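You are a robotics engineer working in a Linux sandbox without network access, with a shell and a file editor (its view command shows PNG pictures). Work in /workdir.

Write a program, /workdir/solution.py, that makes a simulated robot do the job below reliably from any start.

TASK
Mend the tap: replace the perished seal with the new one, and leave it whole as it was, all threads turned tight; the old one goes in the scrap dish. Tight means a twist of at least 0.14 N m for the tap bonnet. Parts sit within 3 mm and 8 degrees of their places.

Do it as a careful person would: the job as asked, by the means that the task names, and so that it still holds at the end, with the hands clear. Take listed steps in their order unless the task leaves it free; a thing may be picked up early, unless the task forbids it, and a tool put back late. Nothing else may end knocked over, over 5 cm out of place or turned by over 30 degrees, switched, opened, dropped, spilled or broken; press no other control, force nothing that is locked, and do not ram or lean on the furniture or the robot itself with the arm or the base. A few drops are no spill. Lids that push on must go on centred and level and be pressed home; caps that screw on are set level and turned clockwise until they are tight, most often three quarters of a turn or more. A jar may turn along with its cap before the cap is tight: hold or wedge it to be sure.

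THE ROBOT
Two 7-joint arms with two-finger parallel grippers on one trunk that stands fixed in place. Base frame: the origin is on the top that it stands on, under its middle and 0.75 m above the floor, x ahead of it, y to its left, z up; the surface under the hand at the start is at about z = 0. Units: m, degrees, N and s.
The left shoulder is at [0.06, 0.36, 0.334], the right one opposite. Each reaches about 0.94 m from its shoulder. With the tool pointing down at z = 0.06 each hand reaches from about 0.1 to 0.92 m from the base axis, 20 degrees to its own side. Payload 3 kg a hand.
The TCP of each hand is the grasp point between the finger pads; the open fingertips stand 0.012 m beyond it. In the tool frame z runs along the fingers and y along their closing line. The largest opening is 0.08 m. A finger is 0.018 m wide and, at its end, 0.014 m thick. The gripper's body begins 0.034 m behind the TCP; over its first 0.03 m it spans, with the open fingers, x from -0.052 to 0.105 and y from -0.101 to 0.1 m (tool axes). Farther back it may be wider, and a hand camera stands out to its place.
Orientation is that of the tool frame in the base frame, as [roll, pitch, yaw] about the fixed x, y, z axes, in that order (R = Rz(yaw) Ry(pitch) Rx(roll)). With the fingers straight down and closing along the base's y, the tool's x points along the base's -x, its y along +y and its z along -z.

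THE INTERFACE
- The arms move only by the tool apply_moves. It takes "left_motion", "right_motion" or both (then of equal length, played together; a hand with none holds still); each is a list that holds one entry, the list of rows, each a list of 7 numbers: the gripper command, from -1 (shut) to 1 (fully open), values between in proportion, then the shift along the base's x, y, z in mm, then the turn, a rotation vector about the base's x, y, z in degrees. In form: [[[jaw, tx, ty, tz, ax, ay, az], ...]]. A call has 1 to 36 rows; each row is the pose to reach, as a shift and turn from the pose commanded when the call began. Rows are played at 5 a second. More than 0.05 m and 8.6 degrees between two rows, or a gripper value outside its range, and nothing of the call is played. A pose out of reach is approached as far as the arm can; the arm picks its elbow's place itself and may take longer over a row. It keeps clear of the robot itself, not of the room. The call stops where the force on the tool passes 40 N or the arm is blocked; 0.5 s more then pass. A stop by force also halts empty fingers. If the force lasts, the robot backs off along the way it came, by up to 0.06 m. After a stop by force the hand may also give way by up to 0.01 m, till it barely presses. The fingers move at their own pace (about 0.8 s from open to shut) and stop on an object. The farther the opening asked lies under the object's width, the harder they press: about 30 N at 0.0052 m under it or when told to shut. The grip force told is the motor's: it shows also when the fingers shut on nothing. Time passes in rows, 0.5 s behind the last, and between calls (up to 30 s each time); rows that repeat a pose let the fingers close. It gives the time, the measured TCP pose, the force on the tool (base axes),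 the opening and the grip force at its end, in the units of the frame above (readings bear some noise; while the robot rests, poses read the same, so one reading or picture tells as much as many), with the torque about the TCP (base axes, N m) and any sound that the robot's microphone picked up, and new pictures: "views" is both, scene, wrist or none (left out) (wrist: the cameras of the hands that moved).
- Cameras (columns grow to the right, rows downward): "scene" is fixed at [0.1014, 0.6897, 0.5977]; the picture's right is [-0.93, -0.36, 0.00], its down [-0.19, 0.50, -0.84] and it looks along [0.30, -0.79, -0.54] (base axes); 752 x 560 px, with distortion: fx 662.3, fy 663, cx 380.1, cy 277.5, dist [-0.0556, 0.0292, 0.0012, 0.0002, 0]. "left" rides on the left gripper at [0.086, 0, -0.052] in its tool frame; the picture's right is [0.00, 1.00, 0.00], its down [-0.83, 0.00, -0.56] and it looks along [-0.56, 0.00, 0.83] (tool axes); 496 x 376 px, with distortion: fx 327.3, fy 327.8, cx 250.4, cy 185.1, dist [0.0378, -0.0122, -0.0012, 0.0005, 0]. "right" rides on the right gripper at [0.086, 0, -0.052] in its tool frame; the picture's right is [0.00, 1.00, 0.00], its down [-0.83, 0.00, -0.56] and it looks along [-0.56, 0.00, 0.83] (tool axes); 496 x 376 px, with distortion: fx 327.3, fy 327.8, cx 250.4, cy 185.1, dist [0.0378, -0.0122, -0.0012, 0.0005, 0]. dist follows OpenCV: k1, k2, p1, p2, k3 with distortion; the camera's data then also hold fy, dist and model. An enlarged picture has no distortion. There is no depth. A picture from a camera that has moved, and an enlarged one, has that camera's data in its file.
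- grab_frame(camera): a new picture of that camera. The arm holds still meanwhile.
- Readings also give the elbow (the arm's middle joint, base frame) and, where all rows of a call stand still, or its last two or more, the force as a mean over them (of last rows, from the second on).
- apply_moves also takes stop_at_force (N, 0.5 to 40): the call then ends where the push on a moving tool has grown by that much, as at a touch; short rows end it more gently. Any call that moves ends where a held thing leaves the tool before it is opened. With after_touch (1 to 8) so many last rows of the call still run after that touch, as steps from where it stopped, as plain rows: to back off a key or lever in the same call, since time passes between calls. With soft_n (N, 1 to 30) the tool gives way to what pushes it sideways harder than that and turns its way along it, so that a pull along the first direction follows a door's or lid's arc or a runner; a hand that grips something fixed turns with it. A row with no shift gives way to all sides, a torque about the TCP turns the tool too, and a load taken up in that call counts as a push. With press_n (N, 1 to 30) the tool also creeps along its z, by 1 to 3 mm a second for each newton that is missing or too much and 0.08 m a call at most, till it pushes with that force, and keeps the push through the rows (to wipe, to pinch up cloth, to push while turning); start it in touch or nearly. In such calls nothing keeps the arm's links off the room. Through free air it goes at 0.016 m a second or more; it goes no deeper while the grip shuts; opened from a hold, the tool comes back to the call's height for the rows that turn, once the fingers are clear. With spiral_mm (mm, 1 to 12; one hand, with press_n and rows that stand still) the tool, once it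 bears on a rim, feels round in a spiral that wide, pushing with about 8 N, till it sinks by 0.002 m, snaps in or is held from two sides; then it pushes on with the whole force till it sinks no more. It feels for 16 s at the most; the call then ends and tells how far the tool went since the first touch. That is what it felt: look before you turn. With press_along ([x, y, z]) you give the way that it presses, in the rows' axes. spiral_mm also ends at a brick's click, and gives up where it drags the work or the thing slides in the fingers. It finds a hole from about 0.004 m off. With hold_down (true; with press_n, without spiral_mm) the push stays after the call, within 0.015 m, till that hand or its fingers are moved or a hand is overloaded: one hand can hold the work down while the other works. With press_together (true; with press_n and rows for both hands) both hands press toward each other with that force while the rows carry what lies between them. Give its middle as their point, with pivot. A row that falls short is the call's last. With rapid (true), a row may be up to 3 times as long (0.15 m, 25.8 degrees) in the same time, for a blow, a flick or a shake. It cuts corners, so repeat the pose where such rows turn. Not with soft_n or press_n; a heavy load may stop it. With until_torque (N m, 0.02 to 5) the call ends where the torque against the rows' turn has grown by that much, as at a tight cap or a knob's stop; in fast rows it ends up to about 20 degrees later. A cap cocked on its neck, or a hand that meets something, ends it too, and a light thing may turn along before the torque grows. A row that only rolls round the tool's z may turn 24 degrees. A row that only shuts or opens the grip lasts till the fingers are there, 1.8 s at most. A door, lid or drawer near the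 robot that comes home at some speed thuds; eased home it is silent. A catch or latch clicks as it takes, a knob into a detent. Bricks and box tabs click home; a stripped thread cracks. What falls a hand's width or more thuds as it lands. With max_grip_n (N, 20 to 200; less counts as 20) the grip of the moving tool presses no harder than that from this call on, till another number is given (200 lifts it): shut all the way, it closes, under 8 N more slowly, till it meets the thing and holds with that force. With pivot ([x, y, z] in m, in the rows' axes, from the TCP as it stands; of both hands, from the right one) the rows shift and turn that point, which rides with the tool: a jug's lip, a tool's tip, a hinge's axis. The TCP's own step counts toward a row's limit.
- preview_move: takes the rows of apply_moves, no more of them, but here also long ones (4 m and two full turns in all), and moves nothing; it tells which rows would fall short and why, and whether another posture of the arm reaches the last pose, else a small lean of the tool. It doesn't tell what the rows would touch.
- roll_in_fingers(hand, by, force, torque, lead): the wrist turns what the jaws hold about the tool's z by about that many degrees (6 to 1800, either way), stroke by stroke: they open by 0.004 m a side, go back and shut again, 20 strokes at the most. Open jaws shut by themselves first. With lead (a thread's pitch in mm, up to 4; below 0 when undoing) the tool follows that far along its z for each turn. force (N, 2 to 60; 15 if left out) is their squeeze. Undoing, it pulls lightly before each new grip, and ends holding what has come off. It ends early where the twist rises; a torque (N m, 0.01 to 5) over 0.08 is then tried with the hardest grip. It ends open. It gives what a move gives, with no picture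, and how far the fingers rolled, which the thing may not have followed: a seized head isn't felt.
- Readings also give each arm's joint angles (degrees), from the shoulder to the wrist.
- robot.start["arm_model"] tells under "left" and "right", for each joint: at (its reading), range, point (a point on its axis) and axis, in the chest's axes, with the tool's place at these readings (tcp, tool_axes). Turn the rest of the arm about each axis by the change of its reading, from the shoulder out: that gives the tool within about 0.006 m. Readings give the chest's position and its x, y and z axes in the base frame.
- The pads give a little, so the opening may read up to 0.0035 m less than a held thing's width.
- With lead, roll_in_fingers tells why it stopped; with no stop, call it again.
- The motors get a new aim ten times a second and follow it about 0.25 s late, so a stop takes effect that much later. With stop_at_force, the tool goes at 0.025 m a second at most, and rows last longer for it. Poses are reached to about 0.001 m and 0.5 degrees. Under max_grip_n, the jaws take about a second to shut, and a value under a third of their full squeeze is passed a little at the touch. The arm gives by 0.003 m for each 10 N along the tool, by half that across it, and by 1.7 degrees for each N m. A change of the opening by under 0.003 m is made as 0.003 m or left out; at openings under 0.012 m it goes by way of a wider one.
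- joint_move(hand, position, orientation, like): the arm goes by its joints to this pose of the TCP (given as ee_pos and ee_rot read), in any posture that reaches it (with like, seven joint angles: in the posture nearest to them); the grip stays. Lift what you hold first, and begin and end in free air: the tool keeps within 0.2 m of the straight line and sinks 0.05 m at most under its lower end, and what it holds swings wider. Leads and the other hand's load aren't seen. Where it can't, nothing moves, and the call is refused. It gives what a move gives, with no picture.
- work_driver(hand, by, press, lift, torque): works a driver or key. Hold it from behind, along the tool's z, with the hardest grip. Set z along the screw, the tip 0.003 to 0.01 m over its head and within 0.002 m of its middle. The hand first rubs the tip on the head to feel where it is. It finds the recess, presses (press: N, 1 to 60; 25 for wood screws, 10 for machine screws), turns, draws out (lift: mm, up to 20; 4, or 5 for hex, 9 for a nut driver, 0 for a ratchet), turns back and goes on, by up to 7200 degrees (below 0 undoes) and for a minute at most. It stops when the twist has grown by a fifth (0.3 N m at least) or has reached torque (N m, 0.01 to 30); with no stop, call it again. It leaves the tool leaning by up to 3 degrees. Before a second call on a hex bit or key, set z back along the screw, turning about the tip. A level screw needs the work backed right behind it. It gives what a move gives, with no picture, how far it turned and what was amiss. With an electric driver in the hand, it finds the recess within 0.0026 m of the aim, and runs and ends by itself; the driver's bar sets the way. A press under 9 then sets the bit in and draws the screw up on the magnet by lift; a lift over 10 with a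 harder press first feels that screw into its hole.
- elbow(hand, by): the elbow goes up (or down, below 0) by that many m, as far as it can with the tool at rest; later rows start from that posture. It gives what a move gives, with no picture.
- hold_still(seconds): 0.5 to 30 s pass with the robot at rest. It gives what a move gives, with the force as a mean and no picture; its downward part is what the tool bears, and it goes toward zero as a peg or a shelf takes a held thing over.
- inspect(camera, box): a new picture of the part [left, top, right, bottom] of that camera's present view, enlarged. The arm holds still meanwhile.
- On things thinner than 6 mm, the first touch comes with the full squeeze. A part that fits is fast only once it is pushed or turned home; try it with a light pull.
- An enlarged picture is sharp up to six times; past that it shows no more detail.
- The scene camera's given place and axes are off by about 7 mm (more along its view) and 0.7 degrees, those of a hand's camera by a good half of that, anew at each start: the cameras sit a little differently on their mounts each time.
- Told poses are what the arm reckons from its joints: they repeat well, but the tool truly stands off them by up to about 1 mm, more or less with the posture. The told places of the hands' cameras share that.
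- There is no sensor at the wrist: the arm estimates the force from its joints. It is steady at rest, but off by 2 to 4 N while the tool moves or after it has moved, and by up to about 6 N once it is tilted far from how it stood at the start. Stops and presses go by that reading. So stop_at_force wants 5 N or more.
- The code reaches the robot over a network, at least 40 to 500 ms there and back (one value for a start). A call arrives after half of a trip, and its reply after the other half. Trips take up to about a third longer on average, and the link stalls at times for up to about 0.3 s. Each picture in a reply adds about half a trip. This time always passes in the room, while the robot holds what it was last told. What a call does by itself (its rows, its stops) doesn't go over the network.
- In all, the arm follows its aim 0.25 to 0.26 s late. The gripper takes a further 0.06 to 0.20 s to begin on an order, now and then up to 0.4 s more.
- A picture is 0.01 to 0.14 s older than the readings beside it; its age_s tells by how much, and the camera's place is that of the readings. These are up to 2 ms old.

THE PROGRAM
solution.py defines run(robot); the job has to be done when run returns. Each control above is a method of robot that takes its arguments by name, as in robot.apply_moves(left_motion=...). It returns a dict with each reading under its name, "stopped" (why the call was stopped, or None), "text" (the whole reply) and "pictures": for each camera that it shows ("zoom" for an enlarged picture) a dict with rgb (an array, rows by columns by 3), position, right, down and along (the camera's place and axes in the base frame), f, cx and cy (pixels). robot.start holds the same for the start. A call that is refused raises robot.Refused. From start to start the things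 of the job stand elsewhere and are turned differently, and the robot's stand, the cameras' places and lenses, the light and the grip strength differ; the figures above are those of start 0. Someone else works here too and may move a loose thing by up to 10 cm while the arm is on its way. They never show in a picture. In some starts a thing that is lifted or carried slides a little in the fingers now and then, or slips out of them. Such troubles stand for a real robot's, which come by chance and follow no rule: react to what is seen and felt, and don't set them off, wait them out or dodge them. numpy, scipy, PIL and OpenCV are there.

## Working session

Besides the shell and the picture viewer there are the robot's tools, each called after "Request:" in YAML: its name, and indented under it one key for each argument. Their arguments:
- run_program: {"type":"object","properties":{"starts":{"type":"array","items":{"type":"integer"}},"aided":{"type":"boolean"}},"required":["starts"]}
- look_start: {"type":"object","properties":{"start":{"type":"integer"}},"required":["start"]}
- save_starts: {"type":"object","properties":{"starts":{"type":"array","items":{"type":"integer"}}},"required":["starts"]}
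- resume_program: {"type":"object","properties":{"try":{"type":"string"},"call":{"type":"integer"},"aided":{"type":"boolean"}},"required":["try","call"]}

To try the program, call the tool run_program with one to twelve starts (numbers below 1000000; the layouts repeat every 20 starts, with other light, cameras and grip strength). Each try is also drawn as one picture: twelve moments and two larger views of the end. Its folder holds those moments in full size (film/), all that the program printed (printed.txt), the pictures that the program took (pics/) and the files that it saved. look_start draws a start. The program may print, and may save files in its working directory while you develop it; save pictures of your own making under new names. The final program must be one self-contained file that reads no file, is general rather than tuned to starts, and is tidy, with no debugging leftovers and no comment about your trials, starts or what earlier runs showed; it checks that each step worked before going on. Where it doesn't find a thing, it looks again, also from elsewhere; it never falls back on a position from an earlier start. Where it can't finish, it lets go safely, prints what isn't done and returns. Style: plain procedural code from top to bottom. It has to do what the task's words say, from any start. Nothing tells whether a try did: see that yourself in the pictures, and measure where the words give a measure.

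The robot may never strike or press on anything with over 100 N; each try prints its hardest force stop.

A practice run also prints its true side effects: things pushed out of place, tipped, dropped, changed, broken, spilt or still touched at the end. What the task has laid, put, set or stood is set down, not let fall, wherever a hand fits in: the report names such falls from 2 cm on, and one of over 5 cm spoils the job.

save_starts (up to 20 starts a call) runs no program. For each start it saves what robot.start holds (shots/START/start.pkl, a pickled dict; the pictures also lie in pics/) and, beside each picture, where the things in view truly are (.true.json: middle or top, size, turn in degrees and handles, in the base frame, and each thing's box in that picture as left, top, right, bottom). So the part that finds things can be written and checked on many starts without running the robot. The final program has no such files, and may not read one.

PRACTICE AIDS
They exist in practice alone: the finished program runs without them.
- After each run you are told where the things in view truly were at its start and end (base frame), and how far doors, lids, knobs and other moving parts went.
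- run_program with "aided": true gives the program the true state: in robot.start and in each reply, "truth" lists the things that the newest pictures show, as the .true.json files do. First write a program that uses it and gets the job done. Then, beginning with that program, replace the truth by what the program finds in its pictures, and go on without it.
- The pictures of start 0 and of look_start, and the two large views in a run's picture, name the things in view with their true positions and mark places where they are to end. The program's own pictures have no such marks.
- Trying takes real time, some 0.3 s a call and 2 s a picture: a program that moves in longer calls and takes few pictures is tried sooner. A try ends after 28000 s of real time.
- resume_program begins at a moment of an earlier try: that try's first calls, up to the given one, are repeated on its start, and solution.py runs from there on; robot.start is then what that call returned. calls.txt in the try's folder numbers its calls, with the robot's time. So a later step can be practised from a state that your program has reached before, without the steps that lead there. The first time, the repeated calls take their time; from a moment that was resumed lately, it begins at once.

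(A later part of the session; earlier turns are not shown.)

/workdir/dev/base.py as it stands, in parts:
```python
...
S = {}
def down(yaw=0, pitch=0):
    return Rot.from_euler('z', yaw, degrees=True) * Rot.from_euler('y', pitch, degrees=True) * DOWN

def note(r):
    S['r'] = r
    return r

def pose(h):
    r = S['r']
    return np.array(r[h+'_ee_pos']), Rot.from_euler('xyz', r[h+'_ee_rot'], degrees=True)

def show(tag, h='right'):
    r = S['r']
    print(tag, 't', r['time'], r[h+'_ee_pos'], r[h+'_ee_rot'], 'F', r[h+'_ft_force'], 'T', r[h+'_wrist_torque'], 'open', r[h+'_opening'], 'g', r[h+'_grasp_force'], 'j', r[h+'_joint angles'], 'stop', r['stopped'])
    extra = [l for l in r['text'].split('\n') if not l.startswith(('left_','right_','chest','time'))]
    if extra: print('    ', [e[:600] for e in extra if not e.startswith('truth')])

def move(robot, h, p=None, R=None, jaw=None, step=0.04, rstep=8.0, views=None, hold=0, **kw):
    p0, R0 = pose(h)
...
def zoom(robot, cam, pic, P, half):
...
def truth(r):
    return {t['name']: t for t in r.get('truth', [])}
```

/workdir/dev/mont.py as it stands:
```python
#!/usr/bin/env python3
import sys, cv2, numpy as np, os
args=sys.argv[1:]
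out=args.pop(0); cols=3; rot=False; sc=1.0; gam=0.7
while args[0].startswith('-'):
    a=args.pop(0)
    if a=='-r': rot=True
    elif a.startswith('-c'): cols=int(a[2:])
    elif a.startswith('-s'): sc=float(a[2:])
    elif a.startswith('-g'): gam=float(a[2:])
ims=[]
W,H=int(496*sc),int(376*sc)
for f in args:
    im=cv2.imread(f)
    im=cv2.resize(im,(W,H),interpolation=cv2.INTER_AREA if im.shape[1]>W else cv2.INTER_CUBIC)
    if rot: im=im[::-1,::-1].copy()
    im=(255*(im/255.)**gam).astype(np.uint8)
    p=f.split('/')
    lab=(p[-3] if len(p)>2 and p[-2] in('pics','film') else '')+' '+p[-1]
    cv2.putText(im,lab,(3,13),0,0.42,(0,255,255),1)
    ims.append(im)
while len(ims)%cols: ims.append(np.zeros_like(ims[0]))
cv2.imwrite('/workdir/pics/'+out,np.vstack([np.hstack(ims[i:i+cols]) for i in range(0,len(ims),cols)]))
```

Request:
run_program:
  starts: [0]
  aided: true

```text
start 0: the program ran to its end; ended at 65 s after 38 calls; force stops 1, the hardest at 40 N; side effects: tap bonnet is still touched; picture: runs/003_start0/film.png
truly, at the start (base frame, m): tap stand middle [0.346, -0.018, 0.049], turned -97.0 degrees; new seal middle [0.262, -0.203, 0.028], turned -134.0 degrees; tap bonnet middle [0.339, -0.017, 0.117], turned -97.0 degrees; tap scrap top [0.306, 0.179, 0.009], turned -89.0 degrees; tap leaflet middle [0.598, -0.063, 0.133], turned -91.0 degrees; tap kit tray middle [0.354, 0.01, 0.007], turned -89.0 degrees; scrap dish middle [0.306, 0.179, 0.016], turned -89.0 degrees
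truly, at the end (base frame, m): tap stand middle [0.345, -0.018, 0.049], turned -97.0 degrees; new seal middle [0.262, -0.203, 0.028], turned -134.0 degrees; tap bonnet middle [0.338, -0.017, 0.121], turned -97.0 degrees; tap scrap top [0.306, 0.179, 0.009], turned -89.0 degrees; tap kit tray middle [0.354, 0.01, 0.007], turned -89.0 degrees; scrap dish middle [0.306, 0.179, 0.016], turned -89.0 degrees; tap leaflet middle [0.598, -0.063, 0.133], turned -91.0 degrees
0.088], 'yaw': -97.0, 'tilt': 0, 'foot_top_z': [0.005, 0.093]}
       {'name': 'tap bonnet', 'centre': [0.339, -0.017, 0.121], 'size': [0.036, 0.036, 0.072], 'yaw': -97.0, 'tilt': 0, 'foot_top_z': [0.085, 0.157]}
pull t 59.8 [0.3387, -0.0175, 0.1419] [-179.8, -0.2, -96.7] F [-1.2, 0.6, -0.3] T [-0.09, -0.23, 0.19] open 0.0086 g 29.9 j [-58.2, -7.8, 111.2, 148.3, 14.3, 29.7, -42.6] stop stopped in row 3 (right hand): the force on the tool changed by as much as was asked; the commanded pose now lies on the row's line, as far along as the tool got
     ["right joints allow a turn about the tool's z of: [190.0, -170.0]", "stopped in row 3 (right hand): the force on the tool changed by as much as was asked; the commanded pose now lies on the row's line, as far along as the tool got"]
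       {'name': 'tap stand', 'centre': [0.346, -0.018, 0.049], 'size': [0.14, 0.115, 0.088], 'yaw': -97.0, 'tilt': 0, 'foot_top_z': [0.005, 0.093]}
       {'name': 'tap bonnet', 'centre': [0.339, -0.017, 0.121], 'size': [0.036, 0.036, 0.072], 'yaw': -97.0, 'tilt': 0, 'foot_top_z': [0.085, 0.157]}
open t 61.3 [0.3387, -0.0175, 0.1419] [-179.8, -0.2, -96.7] F [-1.6, 0.3, -0.2] T [-0.05, -0.23, 0.19] open 0.0397 g 0.2 j [-58.2, -7.8, 111.2, 148.3, 14.4, 29.7, -42.6] stop None
     ["right joints allow a turn about the tool's z of: [190.0, -170.0]"]
back t 63.7 [0.3381, -0.0168, 0.1411] [-179.6, 0.2, 82.9] F [-0.1, -0.2, 1.2] T [0.02, -0.23, 0.12] open 0.0397 g 0.0 j [-40.9, -41.1, 96.4, 143.5, 59.1, 50.0, 107.2] stop None
     ["right joints allow a turn about the tool's z of: [10.0, -350.0]"]
       {'name': 'tap stand', 'centre': [0.346, -0.018, 0.049], 'size': [0.14, 0.115, 0.088], 'yaw': -97.0, 'tilt': 0, 'foot_top_z': [0.005, 0.093]}
       {'name': 'tap bonnet', 'centre': [0.339, -0.017, 0.121], 'size': [0.036, 0.036, 0.072], 'yaw': -97.0, 'tilt': 0, 'foot_top_z': [0.085, 0.157]}
shut t 64.8 [0.3381, -0.0165, 0.1416] [-179.5, 0.2, 83.2] F [-0.9, -0.5, 3.3] T [0.04, -0.18, 0.02] open 0.0128 g 0.1 j [-40.9, -41.0, 96.3, 143.5, 59.0, 50.0, 107.1] stop stopped in row 1 (right hand): the force on the tool passed its limit at 40 N (the readings are from after the stop); the commanded pose is now the measured one
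     ["right joints allow a turn about the tool's z of: [10.0, -350.0]", 'stops so far: 1, the hardest at 40 N', 'stopped in row 1 (right hand): the force on the tool passed its limit at 40 N (the readings are from after the stop); the commanded pose is now the measured one']
```

```bash
cd /workdir/runs/003_start0; grep -v "tap stand\|joints allow" printed.txt | sed -e "s/'size': \[[^]]*\], //; s/'name': //; s/, 'box'.*//" | cut -c1-215 | paste -sd'\n' | head -70
```

```text
a t 4.4 [0.3386, -0.0163, 0.3002] [-179.8, 0.1, 180.0] F [-1.0, -0.6, 0.8] T [0.06, 0.0, 0.24] open 0.08 g 0.0 j [24.0, -17.7, 26.1, 140.8, 9.1, 55.6, 43.9] stop None
b t 7.7 [0.3396, -0.0178, 0.2] [179.8, 0.1, 82.9] F [0.0, -0.1, 1.7] T [0.01, -0.11, 0.05] open 0.0399 g 0.1 j [-28.1, -29.3, 80.7, 144.8, 40.1, 48.0, 119.0] stop None
b t 8.4 [0.3391, -0.017, 0.2] [-180.0, -0.4, 83.0] F [-0.6, 0.8, 1.8] T [-0.17, -0.24, -0.04] open 0.0399 g 0.0 j [-28.4, -30.5, 81.0, 144.7, 42.2, 48.6, 117.5] stop None
c t 10.4 [0.3389, -0.0169, 0.1396] [-179.9, 0.0, 83.1] F [-0.9, -0.2, 1.1] T [-0.05, -0.1, 0.04] open 0.0399 g 0.1 j [-42.0, -34.6, 98.0, 144.4, 53.7, 44.4, 110.3] stop None
grip t 12.2 [0.3387, -0.0169, 0.1396] [-179.8, 0.0, 83.2] F [-2.3, 0.1, 1.3] T [-0.11, 0.01, 0.08] open 0.0086 g 30.4 j [-42.0, -34.6, 98.0, 144.5, 53.7, 44.4, 110.2] stop None
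       {'tap bonnet', 'centre': [0.339, -0.017, 0.117], 'yaw': -97.0, 'tilt': 0, 'foot_top_z': [0.081, 0.153]}
turn t 13.8 [0.3386, -0.0168, 0.1398] [180.0, 0.0, 128.2] F [0.7, -0.8, -0.1] T [-0.01, 0.09, 0.05] open 0.0086 g 29.9 j [-44.2, -25.3, 100.1, 145.8, 43.4, 37.8, 72.0] stop None
       {'tap bonnet', 'centre': [0.339, -0.017, 0.117], 'yaw': -52.0, 'tilt': 0, 'foot_top_z': [0.081, 0.153]}
turn t 15.3 [0.3385, -0.017, 0.14] [-179.9, 0.0, 173.1] F [-0.2, 0.7, 0.9] T [-0.03, 0.01, 0.05] open 0.0086 g 29.8 j [-48.3, -16.4, 103.3, 147.2, 30.4, 32.7, 36.2] stop None
       {'tap bonnet', 'centre': [0.339, -0.017, 0.118], 'yaw': -7.0, 'tilt': 0, 'foot_top_z': [0.081, 0.154]}
turn t 17.0 [0.3387, -0.0172, 0.1403] [-179.8, -0.1, -142.1] F [-1.1, -0.2, 0.3] T [-0.19, -0.19, 0.01] open 0.0086 g 29.4 j [-55.4, -9.9, 109.0, 148.0, 18.5, 30.1, -0.2] stop None
       {'tap bonnet', 'centre': [0.339, -0.017, 0.118], 'yaw': 38.0, 'tilt': 0, 'foot_top_z': [0.082, 0.154]}
turn t 18.5 [0.3388, -0.0171, 0.1405] [180.0, -0.2, -96.7] F [-1.3, -4.1, 6.9] T [-0.33, -0.12, 0.1] open 0.0086 g 30.2 j [-62.7, -7.0, 115.5, 148.3, 12.8, 29.4, -41.5] stop None
       {'tap bonnet', 'centre': [0.339, -0.017, 0.118], 'yaw': 83.0, 'tilt': 0, 'foot_top_z': [0.082, 0.154]}
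pull t 19.9 [0.3387, -0.0172, 0.1405] [-179.9, -0.1, -96.8] F [0.1, 1.0, 1.1] T [-0.12, -0.14, 0.15] open 0.0086 g 29.9 j [-62.6, -7.0, 115.4, 148.4, 12.8, 29.3, -41.4] stop stopped in row 4 (right hand): the force 
       {'tap bonnet', 'centre': [0.339, -0.017, 0.118], 'yaw': 83.0, 'tilt': 0, 'foot_top_z': [0.082, 0.154]}
open t 21.6 [0.3387, -0.0172, 0.1405] [-179.9, -0.1, -96.8] F [-0.7, 0.1, 1.0] T [-0.11, -0.14, 0.13] open 0.0397 g 0.0 j [-62.6, -7.0, 115.4, 148.4, 12.8, 29.2, -41.4] stop None
back t 24.0 [0.3388, -0.0171, 0.1407] [-179.8, 0.2, 83.0] F [-0.6, 0.3, 0.9] T [-0.09, -0.26, 0.14] open 0.0397 g 0.0 j [-41.4, -37.4, 97.1, 144.0, 55.9, 46.9, 109.1] stop None
       {'tap bonnet', 'centre': [0.339, -0.017, 0.118], 'yaw': 83.0, 'tilt': 0, 'foot_top_z': [0.082, 0.154]}
shut t 25.7 [0.3387, -0.0171, 0.1407] [-179.8, 0.2, 83.3] F [-1.4, 0.5, 0.8] T [-0.13, -0.23, 0.08] open 0.0086 g 30.1 j [-41.4, -37.3, 97.2, 144.1, 55.9, 46.8, 108.8] stop None
turn t 27.2 [0.3387, -0.0171, 0.1408] [-179.9, 0.1, 128.2] F [-0.6, 1.0, 0.8] T [0.01, -0.04, 0.14] open 0.0086 g 29.5 j [-43.1, -28.0, 99.0, 145.4, 46.3, 39.9, 70.1] stop None
       {'tap bonnet', 'centre': [0.339, -0.017, 0.118], 'yaw': 128.0, 'tilt': 0, 'foot_top_z': [0.082, 0.154]}
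turn t 28.8 [0.3387, -0.0171, 0.141] [-179.8, 0.1, 173.2] F [-0.8, 0.8, -0.5] T [-0.23, -0.04, 0.2] open 0.0086 g 29.8 j [-46.5, -18.6, 101.7, 146.8, 33.6, 34.1, 33.9] stop None
       {'tap bonnet', 'centre': [0.339, -0.017, 0.119], 'yaw': 173.0, 'tilt': 0, 'foot_top_z': [0.083, 0.155]}
turn t 30.4 [0.3387, -0.017, 0.1412] [-179.7, 0.0, -141.6] F [-0.1, 1.0, -1.0] T [-0.14, -0.15, 0.03] open 0.0086 g 29.8 j [-52.8, -11.0, 106.7, 147.9, 20.4, 30.6, -1.9] stop None
       {'tap bonnet', 'centre': [0.339, -0.017, 0.119], 'yaw': -142.0, 'tilt': 0, 'foot_top_z': [0.083, 0.155]}
turn t 32.0 [0.3386, -0.0171, 0.1416] [-179.8, -0.1, -96.6] F [-2.3, -2.9, 4.8] T [0.25, -0.22, 0.02] open 0.0086 g 29.8 j [-60.6, -7.2, 113.4, 148.4, 13.0, 29.3, -41.7] stop None
       {'tap bonnet', 'centre': [0.339, -0.017, 0.119], 'yaw': -97.0, 'tilt': 0, 'foot_top_z': [0.083, 0.155]}
pull t 33.3 [0.3385, -0.0172, 0.1416] [-179.7, 0.0, -96.9] F [0.6, -0.1, 0.3] T [0.28, -0.16, 0.05] open 0.0086 g 30.5 j [-60.3, -7.1, 113.2, 148.5, 13.0, 29.2, -41.4] stop stopped in row 4 (right hand): the force o
       {'tap bonnet', 'centre': [0.339, -0.017, 0.119], 'yaw': -97.0, 'tilt': 0, 'foot_top_z': [0.083, 0.155]}
open t 35.0 [0.3386, -0.0172, 0.1415] [-179.7, 0.0, -96.9] F [-0.4, -1.2, 0.3] T [0.24, -0.14, 0.03] open 0.0397 g 0.1 j [-60.3, -7.1, 113.2, 148.5, 13.0, 29.2, -41.4] stop None
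back t 37.3 [0.3383, -0.0169, 0.1409] [-179.5, -0.2, 82.8] F [-1.2, 1.1, 0.6] T [-0.19, -0.12, 0.06] open 0.0397 g 0.0 j [-41.1, -39.0, 96.7, 143.9, 57.9, 48.2, 108.0] stop None
       {'tap bonnet', 'centre': [0.339, -0.017, 0.119], 'yaw': -97.0, 'tilt': 0, 'foot_top_z': [0.083, 0.155]}
shut t 38.9 [0.3386, -0.0169, 0.1409] [-179.6, -0.1, 83.1] F [-0.5, 0.9, 1.1] T [-0.24, -0.17, 0.03] open 0.0086 g 30.4 j [-41.2, -39.0, 96.8, 143.9, 57.8, 48.2, 107.7] stop None
turn t 40.5 [0.3385, -0.0169, 0.1411] [-179.8, -0.1, 128.3] F [-0.8, 1.0, 1.5] T [-0.16, -0.1, 0.14] open 0.0086 g 29.9 j [-42.7, -29.9, 98.6, 145.0, 48.5, 41.4, 68.5] stop None
       {'tap bonnet', 'centre': [0.339, -0.017, 0.119], 'yaw': -52.0, 'tilt': 0, 'foot_top_z': [0.083, 0.155]}
turn t 42.1 [0.3385, -0.017, 0.1412] [-179.7, -0.1, 173.3] F [-1.8, 1.4, 0.4] T [-0.19, -0.3, 0.05] open 0.0086 g 29.9 j [-45.7, -20.4, 101.1, 146.4, 36.2, 35.4, 31.9] stop None
       {'tap bonnet', 'centre': [0.339, -0.017, 0.12], 'yaw': -7.0, 'tilt': 0, 'foot_top_z': [0.084, 0.156]}
turn t 43.8 [0.3385, -0.0171, 0.1414] [-179.6, -0.2, -141.7] F [-0.9, 0.9, 1.7] T [-0.21, 0.0, 0.21] open 0.0086 g 29.7 j [-51.2, -12.2, 105.3, 147.7, 22.5, 31.3, -3.4] stop None
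       {'tap bonnet', 'centre': [0.339, -0.017, 0.12], 'yaw': 38.0, 'tilt': 0, 'foot_top_z': [0.084, 0.156]}
turn t 45.3 [0.3385, -0.0172, 0.1416] [-179.7, -0.2, -96.6] F [0.4, 0.7, 0.3] T [-0.21, -0.11, 0.1] open 0.0086 g 29.7 j [-59.0, -7.5, 112.0, 148.4, 13.5, 29.5, -42.1] stop None
       {'tap bonnet', 'centre': [0.339, -0.017, 0.12], 'yaw': 83.0, 'tilt': 0, 'foot_top_z': [0.084, 0.156]}
pull t 46.6 [0.3385, -0.0172, 0.1416] [-179.7, -0.2, -96.6] F [0.6, 0.9, 0.1] T [-0.19, -0.1, 0.09] open 0.0086 g 30.0 j [-58.9, -7.5, 111.9, 148.4, 13.6, 29.5, -42.1] stop stopped in row 3 (right hand): the force o
       {'tap bonnet', 'centre': [0.339, -0.017, 0.12], 'yaw': 83.0, 'tilt': 0, 'foot_top_z': [0.084, 0.156]}
open t 48.2 [0.3385, -0.0172, 0.1415] [-179.7, -0.2, -96.6] F [0.1, 0.6, 0.0] T [-0.19, -0.14, 0.08] open 0.0397 g 0.1 j [-59.0, -7.5, 112.0, 148.4, 13.6, 29.5, -42.1] stop None
back t 50.6 [0.3384, -0.017, 0.141] [-179.6, -0.2, 82.8] F [-0.1, 0.0, 0.6] T [0.04, 0.01, 0.05] open 0.0397 g 0.1 j [-40.9, -40.2, 96.5, 143.8, 58.9, 49.1, 107.4] stop None
       {'tap bonnet', 'centre': [0.339, -0.017, 0.12], 'yaw': 83.0, 'tilt': 0, 'foot_top_z': [0.084, 0.156]}
shut t 52.2 [0.3386, -0.0169, 0.141] [-179.7, -0.2, 83.1] F [0.6, -0.4, 0.6] T [0.04, 0.03, -0.01] open 0.0086 g 29.6 j [-40.9, -40.1, 96.5, 143.8, 58.9, 48.9, 107.1] stop None
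turn t 53.8 [0.3385, -0.017, 0.1412] [-179.8, -0.2, 128.3] F [-1.7, -0.1, 1.1] T [0.01, -0.28, 0.15] open 0.0086 g 29.8 j [-42.4, -31.0, 98.3, 144.9, 49.9, 42.2, 67.6] stop None
       {'tap bonnet', 'centre': [0.339, -0.017, 0.12], 'yaw': 128.0, 'tilt': 0, 'foot_top_z': [0.084, 0.156]}
turn t 55.4 [0.3384, -0.0171, 0.1414] [-179.7, -0.2, 173.1] F [-1.8, -1.3, -0.2] T [0.12, -0.2, 0.08] open 0.0086 g 29.8 j [-45.2, -21.6, 100.7, 146.2, 37.9, 36.1, 30.8] stop None
       {'tap bonnet', 'centre': [0.339, -0.017, 0.121], 'yaw': 173.0, 'tilt': 0, 'foot_top_z': [0.084, 0.157]}
turn t 57.0 [0.3386, -0.0173, 0.1417] [-179.6, -0.2, -141.9] F [1.0, -0.2, 0.2] T [-0.2, -0.1, 0.18] open 0.0086 g 30.4 j [-50.3, -13.1, 104.6, 147.5, 24.1, 31.8, -4.3] stop None
       {'tap bonnet', 'centre': [0.339, -0.017, 0.121], 'yaw': -142.0, 'tilt': 0, 'foot_top_z': [0.085, 0.157]}
turn t 58.5 [0.3387, -0.0175, 0.1419] [-179.8, -0.2, -96.7] F [-2.1, -0.3, 1.0] T [-0.13, -0.32, 0.15] open 0.0086 g 29.7 j [-58.2, -7.8, 111.2, 148.3, 14.3, 29.7, -42.6] stop None
       {'tap bonnet', 'centre': [0.339, -0.017, 0.121], 'yaw': -97.0, 'tilt': 0, 'foot_top_z': [0.085, 0.157]}
pull t 59.8 [0.3387, -0.0175, 0.1419] [-179.8, -0.2, -96.7] F [-1.2, 0.6, -0.3] T [-0.09, -0.23, 0.19] open 0.0086 g 29.9 j [-58.2, -7.8, 111.2, 148.3, 14.3, 29.7, -42.6] stop stopped in row 3 (right hand): the forc
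       {'tap bonnet', 'centre': [0.339, -0.017, 0.121], 'yaw': -97.0, 'tilt': 0, 'foot_top_z': [0.085, 0.157]}
open t 61.3 [0.3387, -0.0175, 0.1419] [-179.8, -0.2, -96.7] F [-1.6, 0.3, -0.2] T [-0.05, -0.23, 0.19] open 0.0397 g 0.2 j [-58.2, -7.8, 111.2, 148.3, 14.4, 29.7, -42.6] stop None
back t 63.7 [0.3381, -0.0168, 0.1411] [-179.6, 0.2, 82.9] F [-0.1, -0.2, 1.2] T [0.02, -0.23, 0.12] open 0.0397 g 0.0 j [-40.9, -41.1, 96.4, 143.5, 59.1, 50.0, 107.2] stop None
       {'tap bonnet', 'centre': [0.339, -0.017, 0.121], 'yaw': -97.0, 'tilt': 0, 'foot_top_z': [0.085, 0.157]}
shut t 64.8 [0.3381, -0.0165, 0.1416] [-179.5, 0.2, 83.2] F [-0.9, -0.5, 3.3] T [0.04, -0.18, 0.02] open 0.0128 g 0.1 j [-40.9, -41.0, 96.3, 143.5, 59.0, 50.0, 107.1] stop stopped in row 1 (right hand): the force on
```

```bash
cd /workdir; python3 - <<'EOF'
import re
s=open('dev/base.py').read()
s=s.replace("""    extra = [l for l in r['text'].split('\\n') if not l.startswith(('left_','right_','chest','time'))]
    if extra: print('    ', [e[:600] for e in extra if not e.startswith('truth')])
""","""    extra = [l[:400] for l in r['text'].split('\\n') if not l.startswith(('left_','right_','chest','time','truth')) and 'joints allow' not in l and l != r['stopped']]
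    if extra: print('    ', extra)
""")
s+='''
def tr(r, skip=('tap leaflet','tap kit tray','tap scrap','scrap dish')):
    print('      ', '; '.join(f"{t['name']} {t.get('centre')} y{t.get('yaw')} t{t.get('tilt')} {t.get('foot_top_z')}" for t in r.get('truth', []) if t['name'] not in skip))

def rows(robot, h, rr, **kw):
    S[h+'jaw'] = rr[-1][0]
    return note(robot.apply_moves(**{h+'_motion': [[[float(x) for x in r] for r in rr]]}, **kw))
'''
open('dev/base.py','w').write(s)
EOF
cat > dev/e3.py <<'EOF'
def run(robot):
    note(robot.start)
    T = truth(robot.start)
    b = np.array(T['tap bonnet']['centre']); yaw = T['tap bonnet']['yaw']
    h='left'
    move(robot, 'right', [0.45,-0.36,0.36])
    r = move(robot, h, [0.40, 0.1, 0.36], down(-60)); show('a',h)
    r = move(robot, h, [b[0], b[1], 0.25], down(-160), jaw=0); show('b',h)
    r = move(robot, h, [b[0], b[1], 0.20], down(yaw)); show('b',h)
    r = move(robot, h, [b[0], b[1], 0.20], down(yaw)); show('b',h)
    r = move(robot, h, [b[0], b[1], 0.140], down(yaw), step=0.015, hold=2); show('c',h)
    for s in range(9):
        r = rows(robot,h,[[-1,0,0,0,0,0,0]]*6, max_grip_n=40, soft_n=4); show('grip',h)
        a = 90 if s==0 else 180
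        if s==0:
            r = rows(robot,h,[[-1,0,0,i/9,0,0,20*i] for i in range(1,10)]); show('turn',h)
        else:
            r = rows(robot,h,[[-1,0,0,i/9,0,0,20*i] for i in range(1,10)]); show('turn',h)
        r = rows(robot,h,[[-1,0,0,i,0,0,0] for i in (1,2,3,4,5,6,6)], stop_at_force=8, views='scene'); show('pull',h); tr(r)
        if not r['stopped']: break
        r = rows(robot,h,[[-0.1,0,0,0,0,0,0]]); show('open',h)
        r = rows(robot,h,[[-0.1,0,0,0,0,0,-20*i] for i in range(1,10)]); show('back',h)
        r = move(robot, h, [b[0], b[1], 0.141+0.001*s], down(yaw)); show('fix',h)
    r = move(robot, h, [b[0], b[1], 0.21], step=0.01, views='both'); show('up',h); tr(r); print(r['truth'])
    r = move(robot, h, [0.40, 0.30, 0.25], down(0), step=0.025, views='both'); show('away',h); tr(r)
    h='right'
    r = move(robot, h, [b[0], b[1], 0.30], down(45));
    r = move(robot, h, [b[0], b[1], 0.17], down(45), views='wrist'); show('look',h); tr(r)
    zoom(robot, 'right', r['pictures']['right'], [b[0],b[1],0.10], 80)
    r = move(robot, h, [b[0], b[1]-0.03, 0.17], down(90,-35), views='wrist'); show('look',h); tr(r)
    zoom(robot, 'right', r['pictures']['right'], [b[0],b[1],0.10], 90)
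    r = move(robot, h, [b[0], b[1]+0.04, 0.18], down(90,30), views='wrist'); show('look',h); tr(r)
    zoom(robot, 'right', r['pictures']['right'], [b[0],b[1],0.10], 60)
    print(r['truth'])
EOF
cat dev/base.py dev/e3.py > solution.py
```

```text
(no output)
```

Request:
run_program:
  starts: [0]
  aided: true

```text
start 0: the program ran to its end; ended at 87 s after 48 calls; force stops 0; side effects: tap bonnet is still touched; picture: runs/004_start0/film.png
truly, at the start (base frame, m): tap stand middle [0.346, -0.018, 0.049], turned -97.0 degrees; new seal middle [0.262, -0.203, 0.028], turned -134.0 degrees; tap bonnet middle [0.339, -0.017, 0.117], turned -97.0 degrees; tap scrap top [0.306, 0.179, 0.009], turned -89.0 degrees; tap leaflet middle [0.598, -0.063, 0.133], turned -91.0 degrees; tap kit tray middle [0.354, 0.01, 0.007], turned -89.0 degrees; scrap dish middle [0.306, 0.179, 0.016], turned -89.0 degrees
truly, at the end (base frame, m): tap stand middle [0.346, -0.018, 0.049], turned -97.0 degrees; new seal middle [0.263, -0.203, 0.028], turned -134.0 degrees; tap spring middle [0.339, -0.017, 0.098], turned -97.0 degrees; tap bonnet middle [0.399, 0.3, 0.227], turned -179.0 degrees; perished seal middle [0.339, -0.017, 0.098], turned -97.0 degrees; tap scrap top [0.306, 0.179, 0.009], turned -89.0 degrees; tap kit tray middle [0.354, 0.01, 0.007], turned -89.0 degrees; scrap dish middle [0.306, 0.179, 0.016], turned -89.0 degrees; tap leaflet middle [0.598, -0.063, 0.133], turned -91.0 degrees
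.339, -0.017, 0.098] y-97.0 t0 [0.087, 0.109]; tap bonnet [0.399, 0.3, 0.227] y-179.0 t0 [0.19, 0.263]; perished seal [0.339, -0.017, 0.098] y-97.0 t0 [0.075, 0.121]
look t 84.6 [0.3393, -0.0468, 0.1696] [-179.4, 35.3, -89.8] F [-1.6, 1.3, 0.6] T [-0.15, -0.19, -0.08] open 0.08 g 0.2 j [42.5, -6.6, 6.2, 156.8, 86.9, 22.7, -122.0] stop None
       tap stand [0.346, -0.018, 0.049] y-97.0 t0 [0.005, 0.093]; new seal [0.263, -0.203, 0.028] y-134.0 t0 [0.005, 0.051]; tap spring [0.339, -0.017, 0.098] y-97.0 t0 [0.087, 0.109]; tap bonnet [0.399, 0.3, 0.227] y-179.0 t0 [0.19, 0.263]; perished seal [0.339, -0.017, 0.098] y-97.0 t0 [0.075, 0.121]
look t 87.1 [0.3384, 0.0149, 0.1788] [179.7, -23.2, -90.1] F [-2.4, 0.1, 0.8] T [0.04, -0.4, 0.25] open 0.08 g 0.0 j [37.6, 10.5, 20.2, 127.9, -17.2, 63.6, -21.0] stop None
     ['right hand out of reach, approached as far as the arm can: row 9 (row 9: the arm would meet the other arm; short by 0.008 m and 7.0 degrees)']
       tap stand [0.346, -0.018, 0.049] y-97.0 t0 [0.005, 0.093]; new seal [0.263, -0.203, 0.028] y-134.0 t0 [0.005, 0.051]; tap spring [0.339, -0.017, 0.098] y-97.0 t0 [0.087, 0.109]; tap bonnet [0.399, 0.3, 0.227] y-179.0 t0 [0.19, 0.263]; perished seal [0.339, -0.017, 0.098] y-97.0 t0 [0.075, 0.121]
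[{'name': 'tap stand', 'centre': [0.346, -0.018, 0.049], 'size': [0.14, 0.115, 0.088], 'yaw': -97.0, 'tilt': 0, 'foot_top_z': [0.005, 0.093]}, {'name': 'new seal', 'centre': [0.263, -0.203, 0.028], 'size': [0.02, 0.02, 0.046], 'yaw': -134.0, 'tilt': 0, 'foot_top_z': [0.005, 0.051]}, {'name': 'tap spring', 'centre': [0.339, -0.017, 0.098], 'size': [0.014, 0.014, 0.022], 'yaw': -97.0, 'tilt': 0, 'foot_top_z': [0.087, 0.109]}, {'name': 'tap bonnet', 'centre': [0.399, 0.3, 0.227], 'size': [0.036, 0.036, 0.072], 'yaw': -179.0, 'tilt': 0, 'foot_top_z': [0.19, 0.263]}, {'name': 'perished seal', 'centre': [0.339, -0.017, 0.098], 'size': [0.02, 0.02, 0.046], 'yaw': -97.0, 'tilt': 0, 'foot_top_z': [0.075, 0.121]}, {'name': 'tap scrap', 'top': [0.306, 0.179, 0.009], 'size': [0.094, 0.074], 'yaw': -89.0}, {'name': 'tap kit tray', 'centre': [0.354, 0.01, 0.007], 'size': [0.52, 0.24, 0.015], 'yaw': -89.0, 'tilt': 0, 'foot_top_z': [0.0, 0.015]}, {'name': 'scrap dish', 'centre': [0.306, 0.179, 0.016], 'size': [0.1, 0.08, 0.022], 'yaw': -89.0, 'tilt': 0, 'foot_top_z': [0.005, 0.027]}, {'name': 'tap leaflet', 'centre': [0.598, -0.063, 0.133], 'size': [0.42, 0.193, 0.265], 'yaw': -91.0, 'tilt': 0, 'foot_top_z': [0.0, 0.265]}]
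```

```bash
cd /workdir/runs/004_start0; sed -e "s/tap stand[^;]*; //; s/new seal[^;]*; //; s/ j \[[^]]*\]//; s/stop None//" printed.txt | cut -c1-190 | head -58; ls pics | grep png | tr '\n' ' '; cd pics; /workdir/dev/mont.py a1.png -r $(ls 0[34]*_left.png) $(ls 04*_right.png | head -1) $(ls *_zoom.png)
```

```text
a t 4.3 [0.3994, 0.1005, 0.3599] [179.8, 0.0, 120.0] F [0.9, 3.0, 0.9] T [0.03, -0.02, -0.2] open 0.08 g 0.0 
b t 7.6 [0.3392, -0.0176, 0.2498] [-180.0, -0.1, 19.9] F [0.8, 2.5, 1.5] T [-0.22, -0.05, 0.02] open 0.0399 g 0.1 
b t 9.7 [0.3396, -0.0167, 0.2005] [-179.9, -0.2, 83.3] F [-0.7, 1.1, 1.7] T [-0.13, -0.12, -0.27] open 0.0399 g 0.0 
b t 10.5 [0.3385, -0.0171, 0.1995] [179.9, 0.2, 82.7] F [0.3, 1.6, 3.3] T [-0.17, 0.04, -0.23] open 0.0399 g 0.0 
c t 12.3 [0.3393, -0.0168, 0.1405] [180.0, 0.1, 83.1] F [0.9, -0.2, 1.4] T [0.29, 0.05, 0.02] open 0.0399 g 0.1 
grip t 14.4 [0.339, -0.0168, 0.1405] [180.0, 0.1, 83.1] F [-1.5, 0.5, 1.9] T [0.2, 0.01, 0.01] open 0.0086 g 30.3 
turn t 17.9 [0.3391, -0.0164, 0.1415] [-179.9, 0.2, -96.7] F [0.5, 2.5, 1.1] T [-0.1, -0.14, -0.12] open 0.0086 g 30.3 
pull t 19.1 [0.3391, -0.0163, 0.1415] [-180.0, 0.1, -96.8] F [0.3, 1.2, 0.8] T [0.03, -0.28, -0.12] open 0.0086 g 30.1 stop stopped in row 3 (left hand): the force on the tool changed by as 
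       tap bonnet [0.339, -0.017, 0.118] y83.0 t0 [0.082, 0.154]
open t 20.4 [0.3391, -0.0163, 0.1414] [-180.0, 0.1, -96.8] F [0.2, 1.1, 1.0] T [0.03, -0.27, -0.11] open 0.0357 g 0.1 
back t 22.7 [0.3389, -0.0165, 0.1417] [180.0, -0.1, 82.9] F [0.9, 1.8, 1.3] T [-0.24, 0.02, -0.23] open 0.0357 g 0.2 
fix t 23.5 [0.3394, -0.0177, 0.1406] [180.0, -0.1, 83.1] F [0.6, 2.2, 1.7] T [-0.28, -0.07, -0.33] open 0.0357 g 0.0 
grip t 25.6 [0.3391, -0.0177, 0.1405] [-179.9, -0.1, 83.1] F [-1.3, 1.7, 1.5] T [-0.22, -0.05, -0.27] open 0.0086 g 29.9 
turn t 28.0 [0.3391, -0.0158, 0.1416] [179.9, 0.2, -96.4] F [-2.2, 6.4, 0.2] T [0.14, 0.02, -0.28] open 0.0086 g 30.5 
pull t 29.4 [0.3391, -0.0159, 0.1416] [180.0, 0.3, -96.6] F [-2.3, 7.0, 1.6] T [-0.04, -0.05, -0.17] open 0.0086 g 30.0 stop stopped in row 4 (left hand): the force on the tool changed by as
       tap bonnet [0.339, -0.017, 0.119] y-97.0 t0 [0.083, 0.155]
open t 31.3 [0.3391, -0.0159, 0.1416] [-179.9, 0.3, -96.6] F [0.4, 1.4, 0.4] T [-0.02, -0.01, -0.15] open 0.0357 g 0.1 
back t 33.7 [0.3392, -0.017, 0.1419] [-179.9, 0.0, 83.0] F [-0.1, 1.1, 1.5] T [-0.13, -0.12, -0.03] open 0.0357 g 0.1 
fix t 34.4 [0.3392, -0.0169, 0.1417] [-180.0, 0.0, 83.4] F [-0.3, 1.0, 1.6] T [-0.12, -0.13, -0.03] open 0.0357 g 0.0 
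grip t 36.6 [0.3391, -0.0169, 0.1417] [-180.0, 0.0, 83.4] F [-0.3, 1.1, 1.4] T [-0.11, -0.1, -0.03] open 0.0086 g 29.6 
turn t 39.1 [0.3393, -0.0166, 0.1428] [179.8, 0.1, -96.2] F [-0.6, 3.5, 0.8] T [-0.07, 0.07, -0.09] open 0.0086 g 30.2 
pull t 40.5 [0.3393, -0.0166, 0.1428] [-180.0, 0.1, -96.6] F [-0.2, 1.3, 0.4] T [0.02, -0.12, -0.03] open 0.0086 g 29.9 stop stopped in row 4 (left hand): the force on the tool changed by as
       tap bonnet [0.339, -0.017, 0.12] y83.0 t0 [0.084, 0.156]
open t 41.8 [0.3394, -0.0169, 0.1429] [-180.0, 0.2, -96.6] F [-0.3, 0.7, 0.0] T [-0.08, -0.17, -0.02] open 0.0357 g 0.0 
back t 44.1 [0.3387, -0.0174, 0.1427] [180.0, -0.1, 83.0] F [0.5, 0.8, 0.0] T [0.01, -0.04, -0.06] open 0.0357 g 0.2 
fix t 44.9 [0.3398, -0.017, 0.1426] [-180.0, 0.0, 83.2] F [-0.5, -0.1, -0.3] T [0.13, -0.25, -0.05] open 0.0357 g 0.0 
grip t 47.1 [0.3393, -0.0167, 0.1435] [-179.8, 0.5, 83.1] F [-1.5, 2.1, 0.7] T [-0.08, -0.29, -0.06] open 0.0086 g 29.1 
turn t 49.5 [0.339, -0.0169, 0.1448] [-179.9, 0.5, -96.5] F [0.8, 1.0, 0.9] T [-0.07, 0.08, 0.01] open 0.0086 g 29.9 
pull t 50.9 [0.339, -0.0169, 0.1448] [-179.9, 0.5, -96.7] F [1.4, 1.0, 1.7] T [-0.03, 0.04, -0.03] open 0.0086 g 30.3 stop stopped in row 4 (left hand): the force on the tool changed by as m
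       tap bonnet [0.339, -0.017, 0.121] y-97.0 t0 [0.085, 0.157]
open t 51.9 [0.339, -0.0169, 0.1448] [-179.9, 0.5, -96.7] F [1.3, 0.8, 1.8] T [-0.05, 0.02, -0.02] open 0.0357 g 0.0 
back t 54.3 [0.3391, -0.0171, 0.1447] [-179.8, 0.4, 83.0] F [0.7, 0.5, 0.6] T [0.13, -0.05, -0.27] open 0.0357 g 0.0 
fix t 55.0 [0.3391, -0.0171, 0.1446] [-179.8, 0.4, 83.3] F [0.1, 0.6, 1.0] T [0.12, -0.13, -0.3] open 0.0357 g 0.1 
grip t 57.4 [0.339, -0.0171, 0.1446] [179.8, 0.2, 83.3] F [0.2, 1.0, 1.3] T [0.03, -0.1, -0.32] open 0.0086 g 29.7 
turn t 59.9 [0.3391, -0.0165, 0.1455] [-180.0, 0.3, -96.6] F [-0.7, 1.2, -0.2] T [0.12, 0.2, -0.26] open 0.0086 g 30.6 
pull t 61.4 [0.3391, -0.0165, 0.1455] [179.9, 0.3, -96.7] F [1.4, 0.5, 0.3] T [0.16, 0.31, -0.23] open 0.0086 g 30.2 stop stopped in row 4 (left hand): the force on the tool changed by as mu
       tap bonnet [0.339, -0.017, 0.122] y83.0 t0 [0.086, 0.158]
open t 62.6 [0.3391, -0.0165, 0.1454] [179.9, 0.3, -96.7] F [1.3, 0.3, 0.3] T [0.19, 0.27, -0.21] open 0.0357 g 0.1 
back t 65.0 [0.3386, -0.0165, 0.1457] [179.9, -0.1, 83.0] F [0.1, 1.3, 0.3] T [-0.14, -0.16, -0.04] open 0.0357 g 0.0 
fix t 65.8 [0.3394, -0.0176, 0.1449] [-179.6, 0.2, 83.3] F [0.3, 1.4, 2.3] T [-0.11, -0.04, -0.02] open 0.0357 g 0.1 
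grip t 67.9 [0.3392, -0.0175, 0.1449] [-179.7, 0.2, 83.3] F [0.1, 1.4, 1.9] T [-0.11, 0.0, -0.04] open 0.0086 g 29.8 
turn t 70.3 [0.3394, -0.0169, 0.1462] [-179.8, 0.6, -96.6] F [-0.9, 3.0, 1.4] T [0.12, 0.01, -0.01] open 0.0086 g 30.4 
pull t 72.3 [0.3396, -0.0172, 0.1516] [-179.7, 0.5, -97.0] F [0.7, 1.3, -1.1] T [-0.1, -0.07, -0.28] open 0.0086 g 30.4 
       tap bonnet [0.339, -0.018, 0.129] y-97.0 t0 [0.093, 0.165]
up t 74.1 [0.3389, -0.017, 0.2106] [-179.7, 0.4, -97.0] F [0.2, 1.1, -0.9] T [-0.17, -0.15, -0.22] open 0.0086 g 29.9 
       tap spring [0.339, -0.017, 0.098] y-97.0 t0 [0.087, 0.109]; tap bonnet [0.339, -0.018, 0.188] y-97.0 t0 [0.152, 0.224]; perished seal [0.339, -0.017, 0.098] y-97.0 t0 [0.075, 0.121]
[{'name': 'tap stand', 'centre': [0.346, -0.018, 0.049], 'size': [0.14, 0.115, 0.088], 'yaw': -97.0, 'tilt': 0, 'foot_top_z': [0.005, 0.093]}, {'name': 'new seal', 'centre': [0.263, -0.203, 
away t 77.5 [0.4, 0.2998, 0.2498] [179.7, -0.2, -179.6] F [-0.1, -0.2, 0.6] T [0.12, -0.11, -0.1] open 0.0086 g 29.8 
       tap spring [0.339, -0.017, 0.098] y-97.0 t0 [0.087, 0.109]; tap bonnet [0.399, 0.3, 0.227] y-180.0 t0 [0.191, 0.263]; perished seal [0.339, -0.017, 0.098] y-97.0 t0 [0.075, 0.121]
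look t 82.3 [0.3394, -0.0167, 0.1703] [179.9, -0.1, -135.0] F [-1.6, 0.5, 1.5] T [-0.1, -0.19, -0.05] open 0.08 g 0.1 
       tap spring [0.339, -0.017, 0.098] y-97.0 t0 [0.087, 0.109]; tap bonnet [0.399, 0.3, 0.227] y-179.0 t0 [0.19, 0.263]; perished seal [0.339, -0.017, 0.098] y-97.0 t0 [0.075, 0.121]
look t 84.6 [0.3393, -0.0468, 0.1696] [-179.4, 35.3, -89.8] F [-1.6, 1.3, 0.6] T [-0.15, -0.19, -0.08] open 0.08 g 0.2 
       tap spring [0.339, -0.017, 0.098] y-97.0 t0 [0.087, 0.109]; tap bonnet [0.399, 0.3, 0.227] y-179.0 t0 [0.19, 0.263]; perished seal [0.339, -0.017, 0.098] y-97.0 t0 [0.075, 0.121]
look t 87.1 [0.3384, 0.0149, 0.1788] [179.7, -23.2, -90.1] F [-2.4, 0.1, 0.8] T [0.04, -0.4, 0.25] open 0.08 g 0.0 
     ['right hand out of reach, approached as far as the arm can: row 9 (row 9: the arm would meet the other arm; short by 0.008 m and 7.0 degrees)']
       tap spring [0.339, -0.017, 0.098] y-97.0 t0 [0.087, 0.109]; tap bonnet [0.399, 0.3, 0.227] y-179.0 t0 [0.19, 0.263]; perished seal [0.339, -0.017, 0.098] y-97.0 t0 [0.075, 0.121]
[{'name': 'tap stand', 'centre': [0.346, -0.018, 0.049], 'size': [0.14, 0.115, 0.088], 'yaw': -97.0, 'tilt': 0, 'foot_top_z': [0.005, 0.093]}, {'name': 'new seal', 'centre': [0.263, -0.203, 
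000_left.png 000_right.png 000_scene.png 011_scene.png 018_scene.png 025_scene.png 032_scene.png 039_scene.png 046_scene.png 047_left.png 047_scene.png 048_left.png 048_scene.png 050_right.png 051_zoom.png 052_right.png 054_zoom.png 055_right.png 056_zoom.png ls: cannot access '04*_right.png': No such file or directory
```

View /workdir/pics/a1.png

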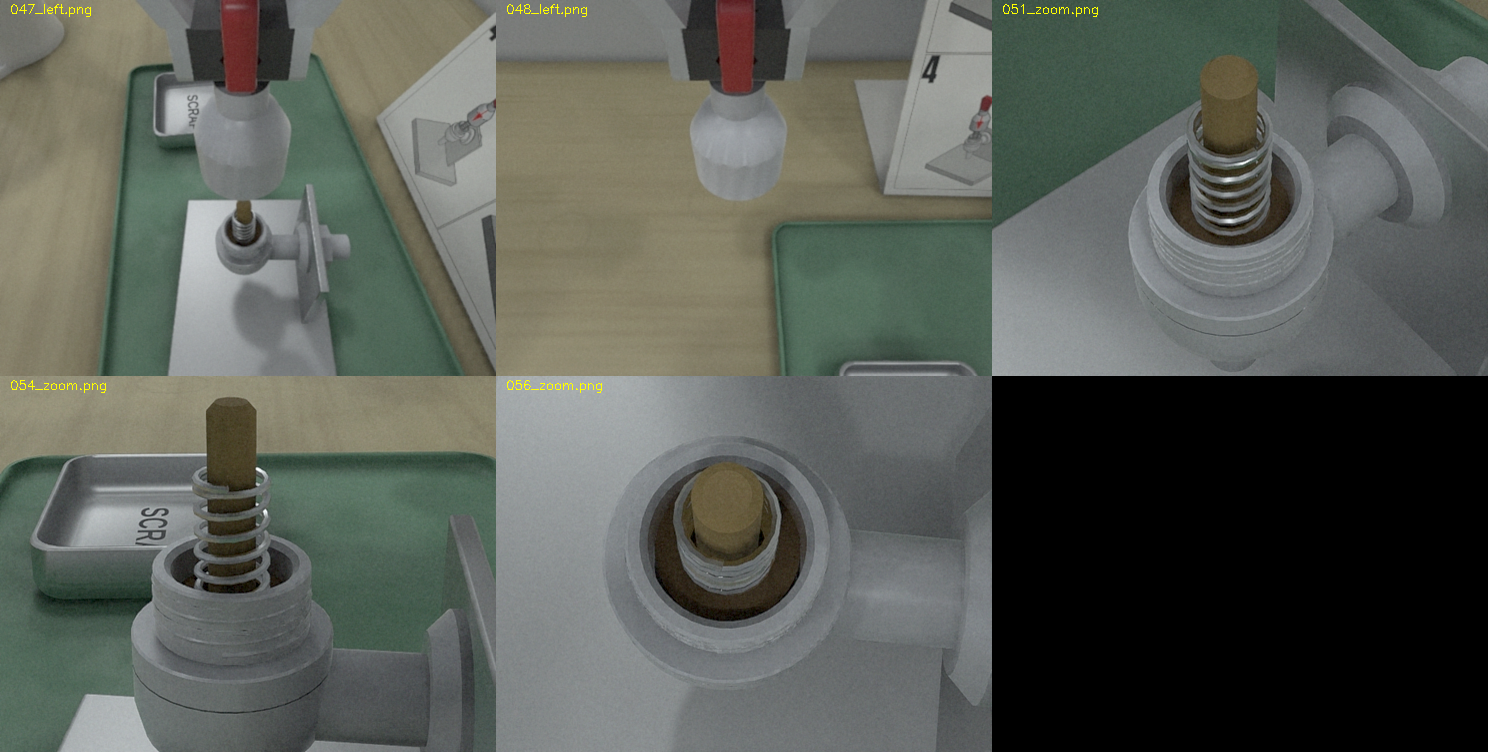

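```bash
cd /workdir; tail -12 runs/004_start0/calls.txt; cat > dev/e4.py <<'EOF'
def run(robot):
    note(robot.start)
    h='left'; b=[0.339,-0.017]; S['leftjaw']=-1
    show('s',h)
    r = move(robot, h, [b[0], b[1], 0.185], down(83), step=0.01); show('dn',h)
    r = move(robot, h, [b[0], b[1], 0.155], down(83), step=0.005, stop_at_force=6); show('dn',h)
    r = move(robot, h, [b[0], b[1], 0.140], down(83), step=0.001, stop_at_force=6, views='scene'); show('dn',h); tr(r)
    z = pose(h)[0][2]
    for s in range(9):
        if s<5:
            for k in range(2):
                r = rows(robot,h,[[-1,0,0,-i/10,0,0,-18*i] for i in range(1,6)], views='scene', **({'press_n':6} if s<1 else {})); show('turn',h); tr(r)
        else:
            r = rows(robot,h,[[-1,0,0,-i/12,0,0,-15*i] for i in range(1,7)], views='scene'); show('turn',h); tr(r)
            if s>5: break
        n = 9 if s<5 else 9
        r = rows(robot,h,[[-0.1,0,0,0,0,0,0]]); show('open',h)
        if s==4:
            r = rows(robot,h,[[-0.1,0,0,0,0,0,20*i] for i in range(1,10)]); show('back',h)
            r = rows(robot,h,[[-1,0,0,0,0,0,0]]*6, max_grip_n=40, soft_n=4); show('grip',h)
            r = rows(robot,h,[[-1,0,0,-i/12,0,0,-15*i] for i in range(1,10)], views='scene'); show('turn',h); tr(r)
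            r = rows(robot,h,[[-0.1,0,0,0,0,0,0]]); show('open',h)
            r = rows(robot,h,[[-0.1,0,0,0,0,0,20*i] for i in range(1,10)]); show('back',h)
            r = rows(robot,h,[[-1,0,0,0,0,0,0]]*6, max_grip_n=200, soft_n=4); show('grip',h)
            break
        r = rows(robot,h,[[-0.1,0,0,0,0,0,20*i] for i in range(1,10)]); show('back',h)
        r = rows(robot,h,[[-1,0,0,0,0,0,0]]*6, max_grip_n=40, soft_n=4); show('grip',h)
    for k in range(24):
        r = rows(robot,h,[[-1,0,0,0,0,0,-2.5]]+[[-1,0,0,0,0,0,-5]]*5, views='scene'); show('tight',h); tr(r)
        if abs(r['left_wrist_torque'][2])>1.3: break
EOF
cat dev/base.py dev/e4.py > solution.py
```

```text
37 67.9 s apply_moves
38 70.3 s apply_moves
39 72.3 s apply_moves
40 74.1 s apply_moves
41 77.5 s apply_moves
42 81.0 s apply_moves
43 82.3 s apply_moves
44 82.4 s inspect
45 84.6 s apply_moves
46 84.7 s inspect
47 87.1 s apply_moves
48 87.2 s inspect
```

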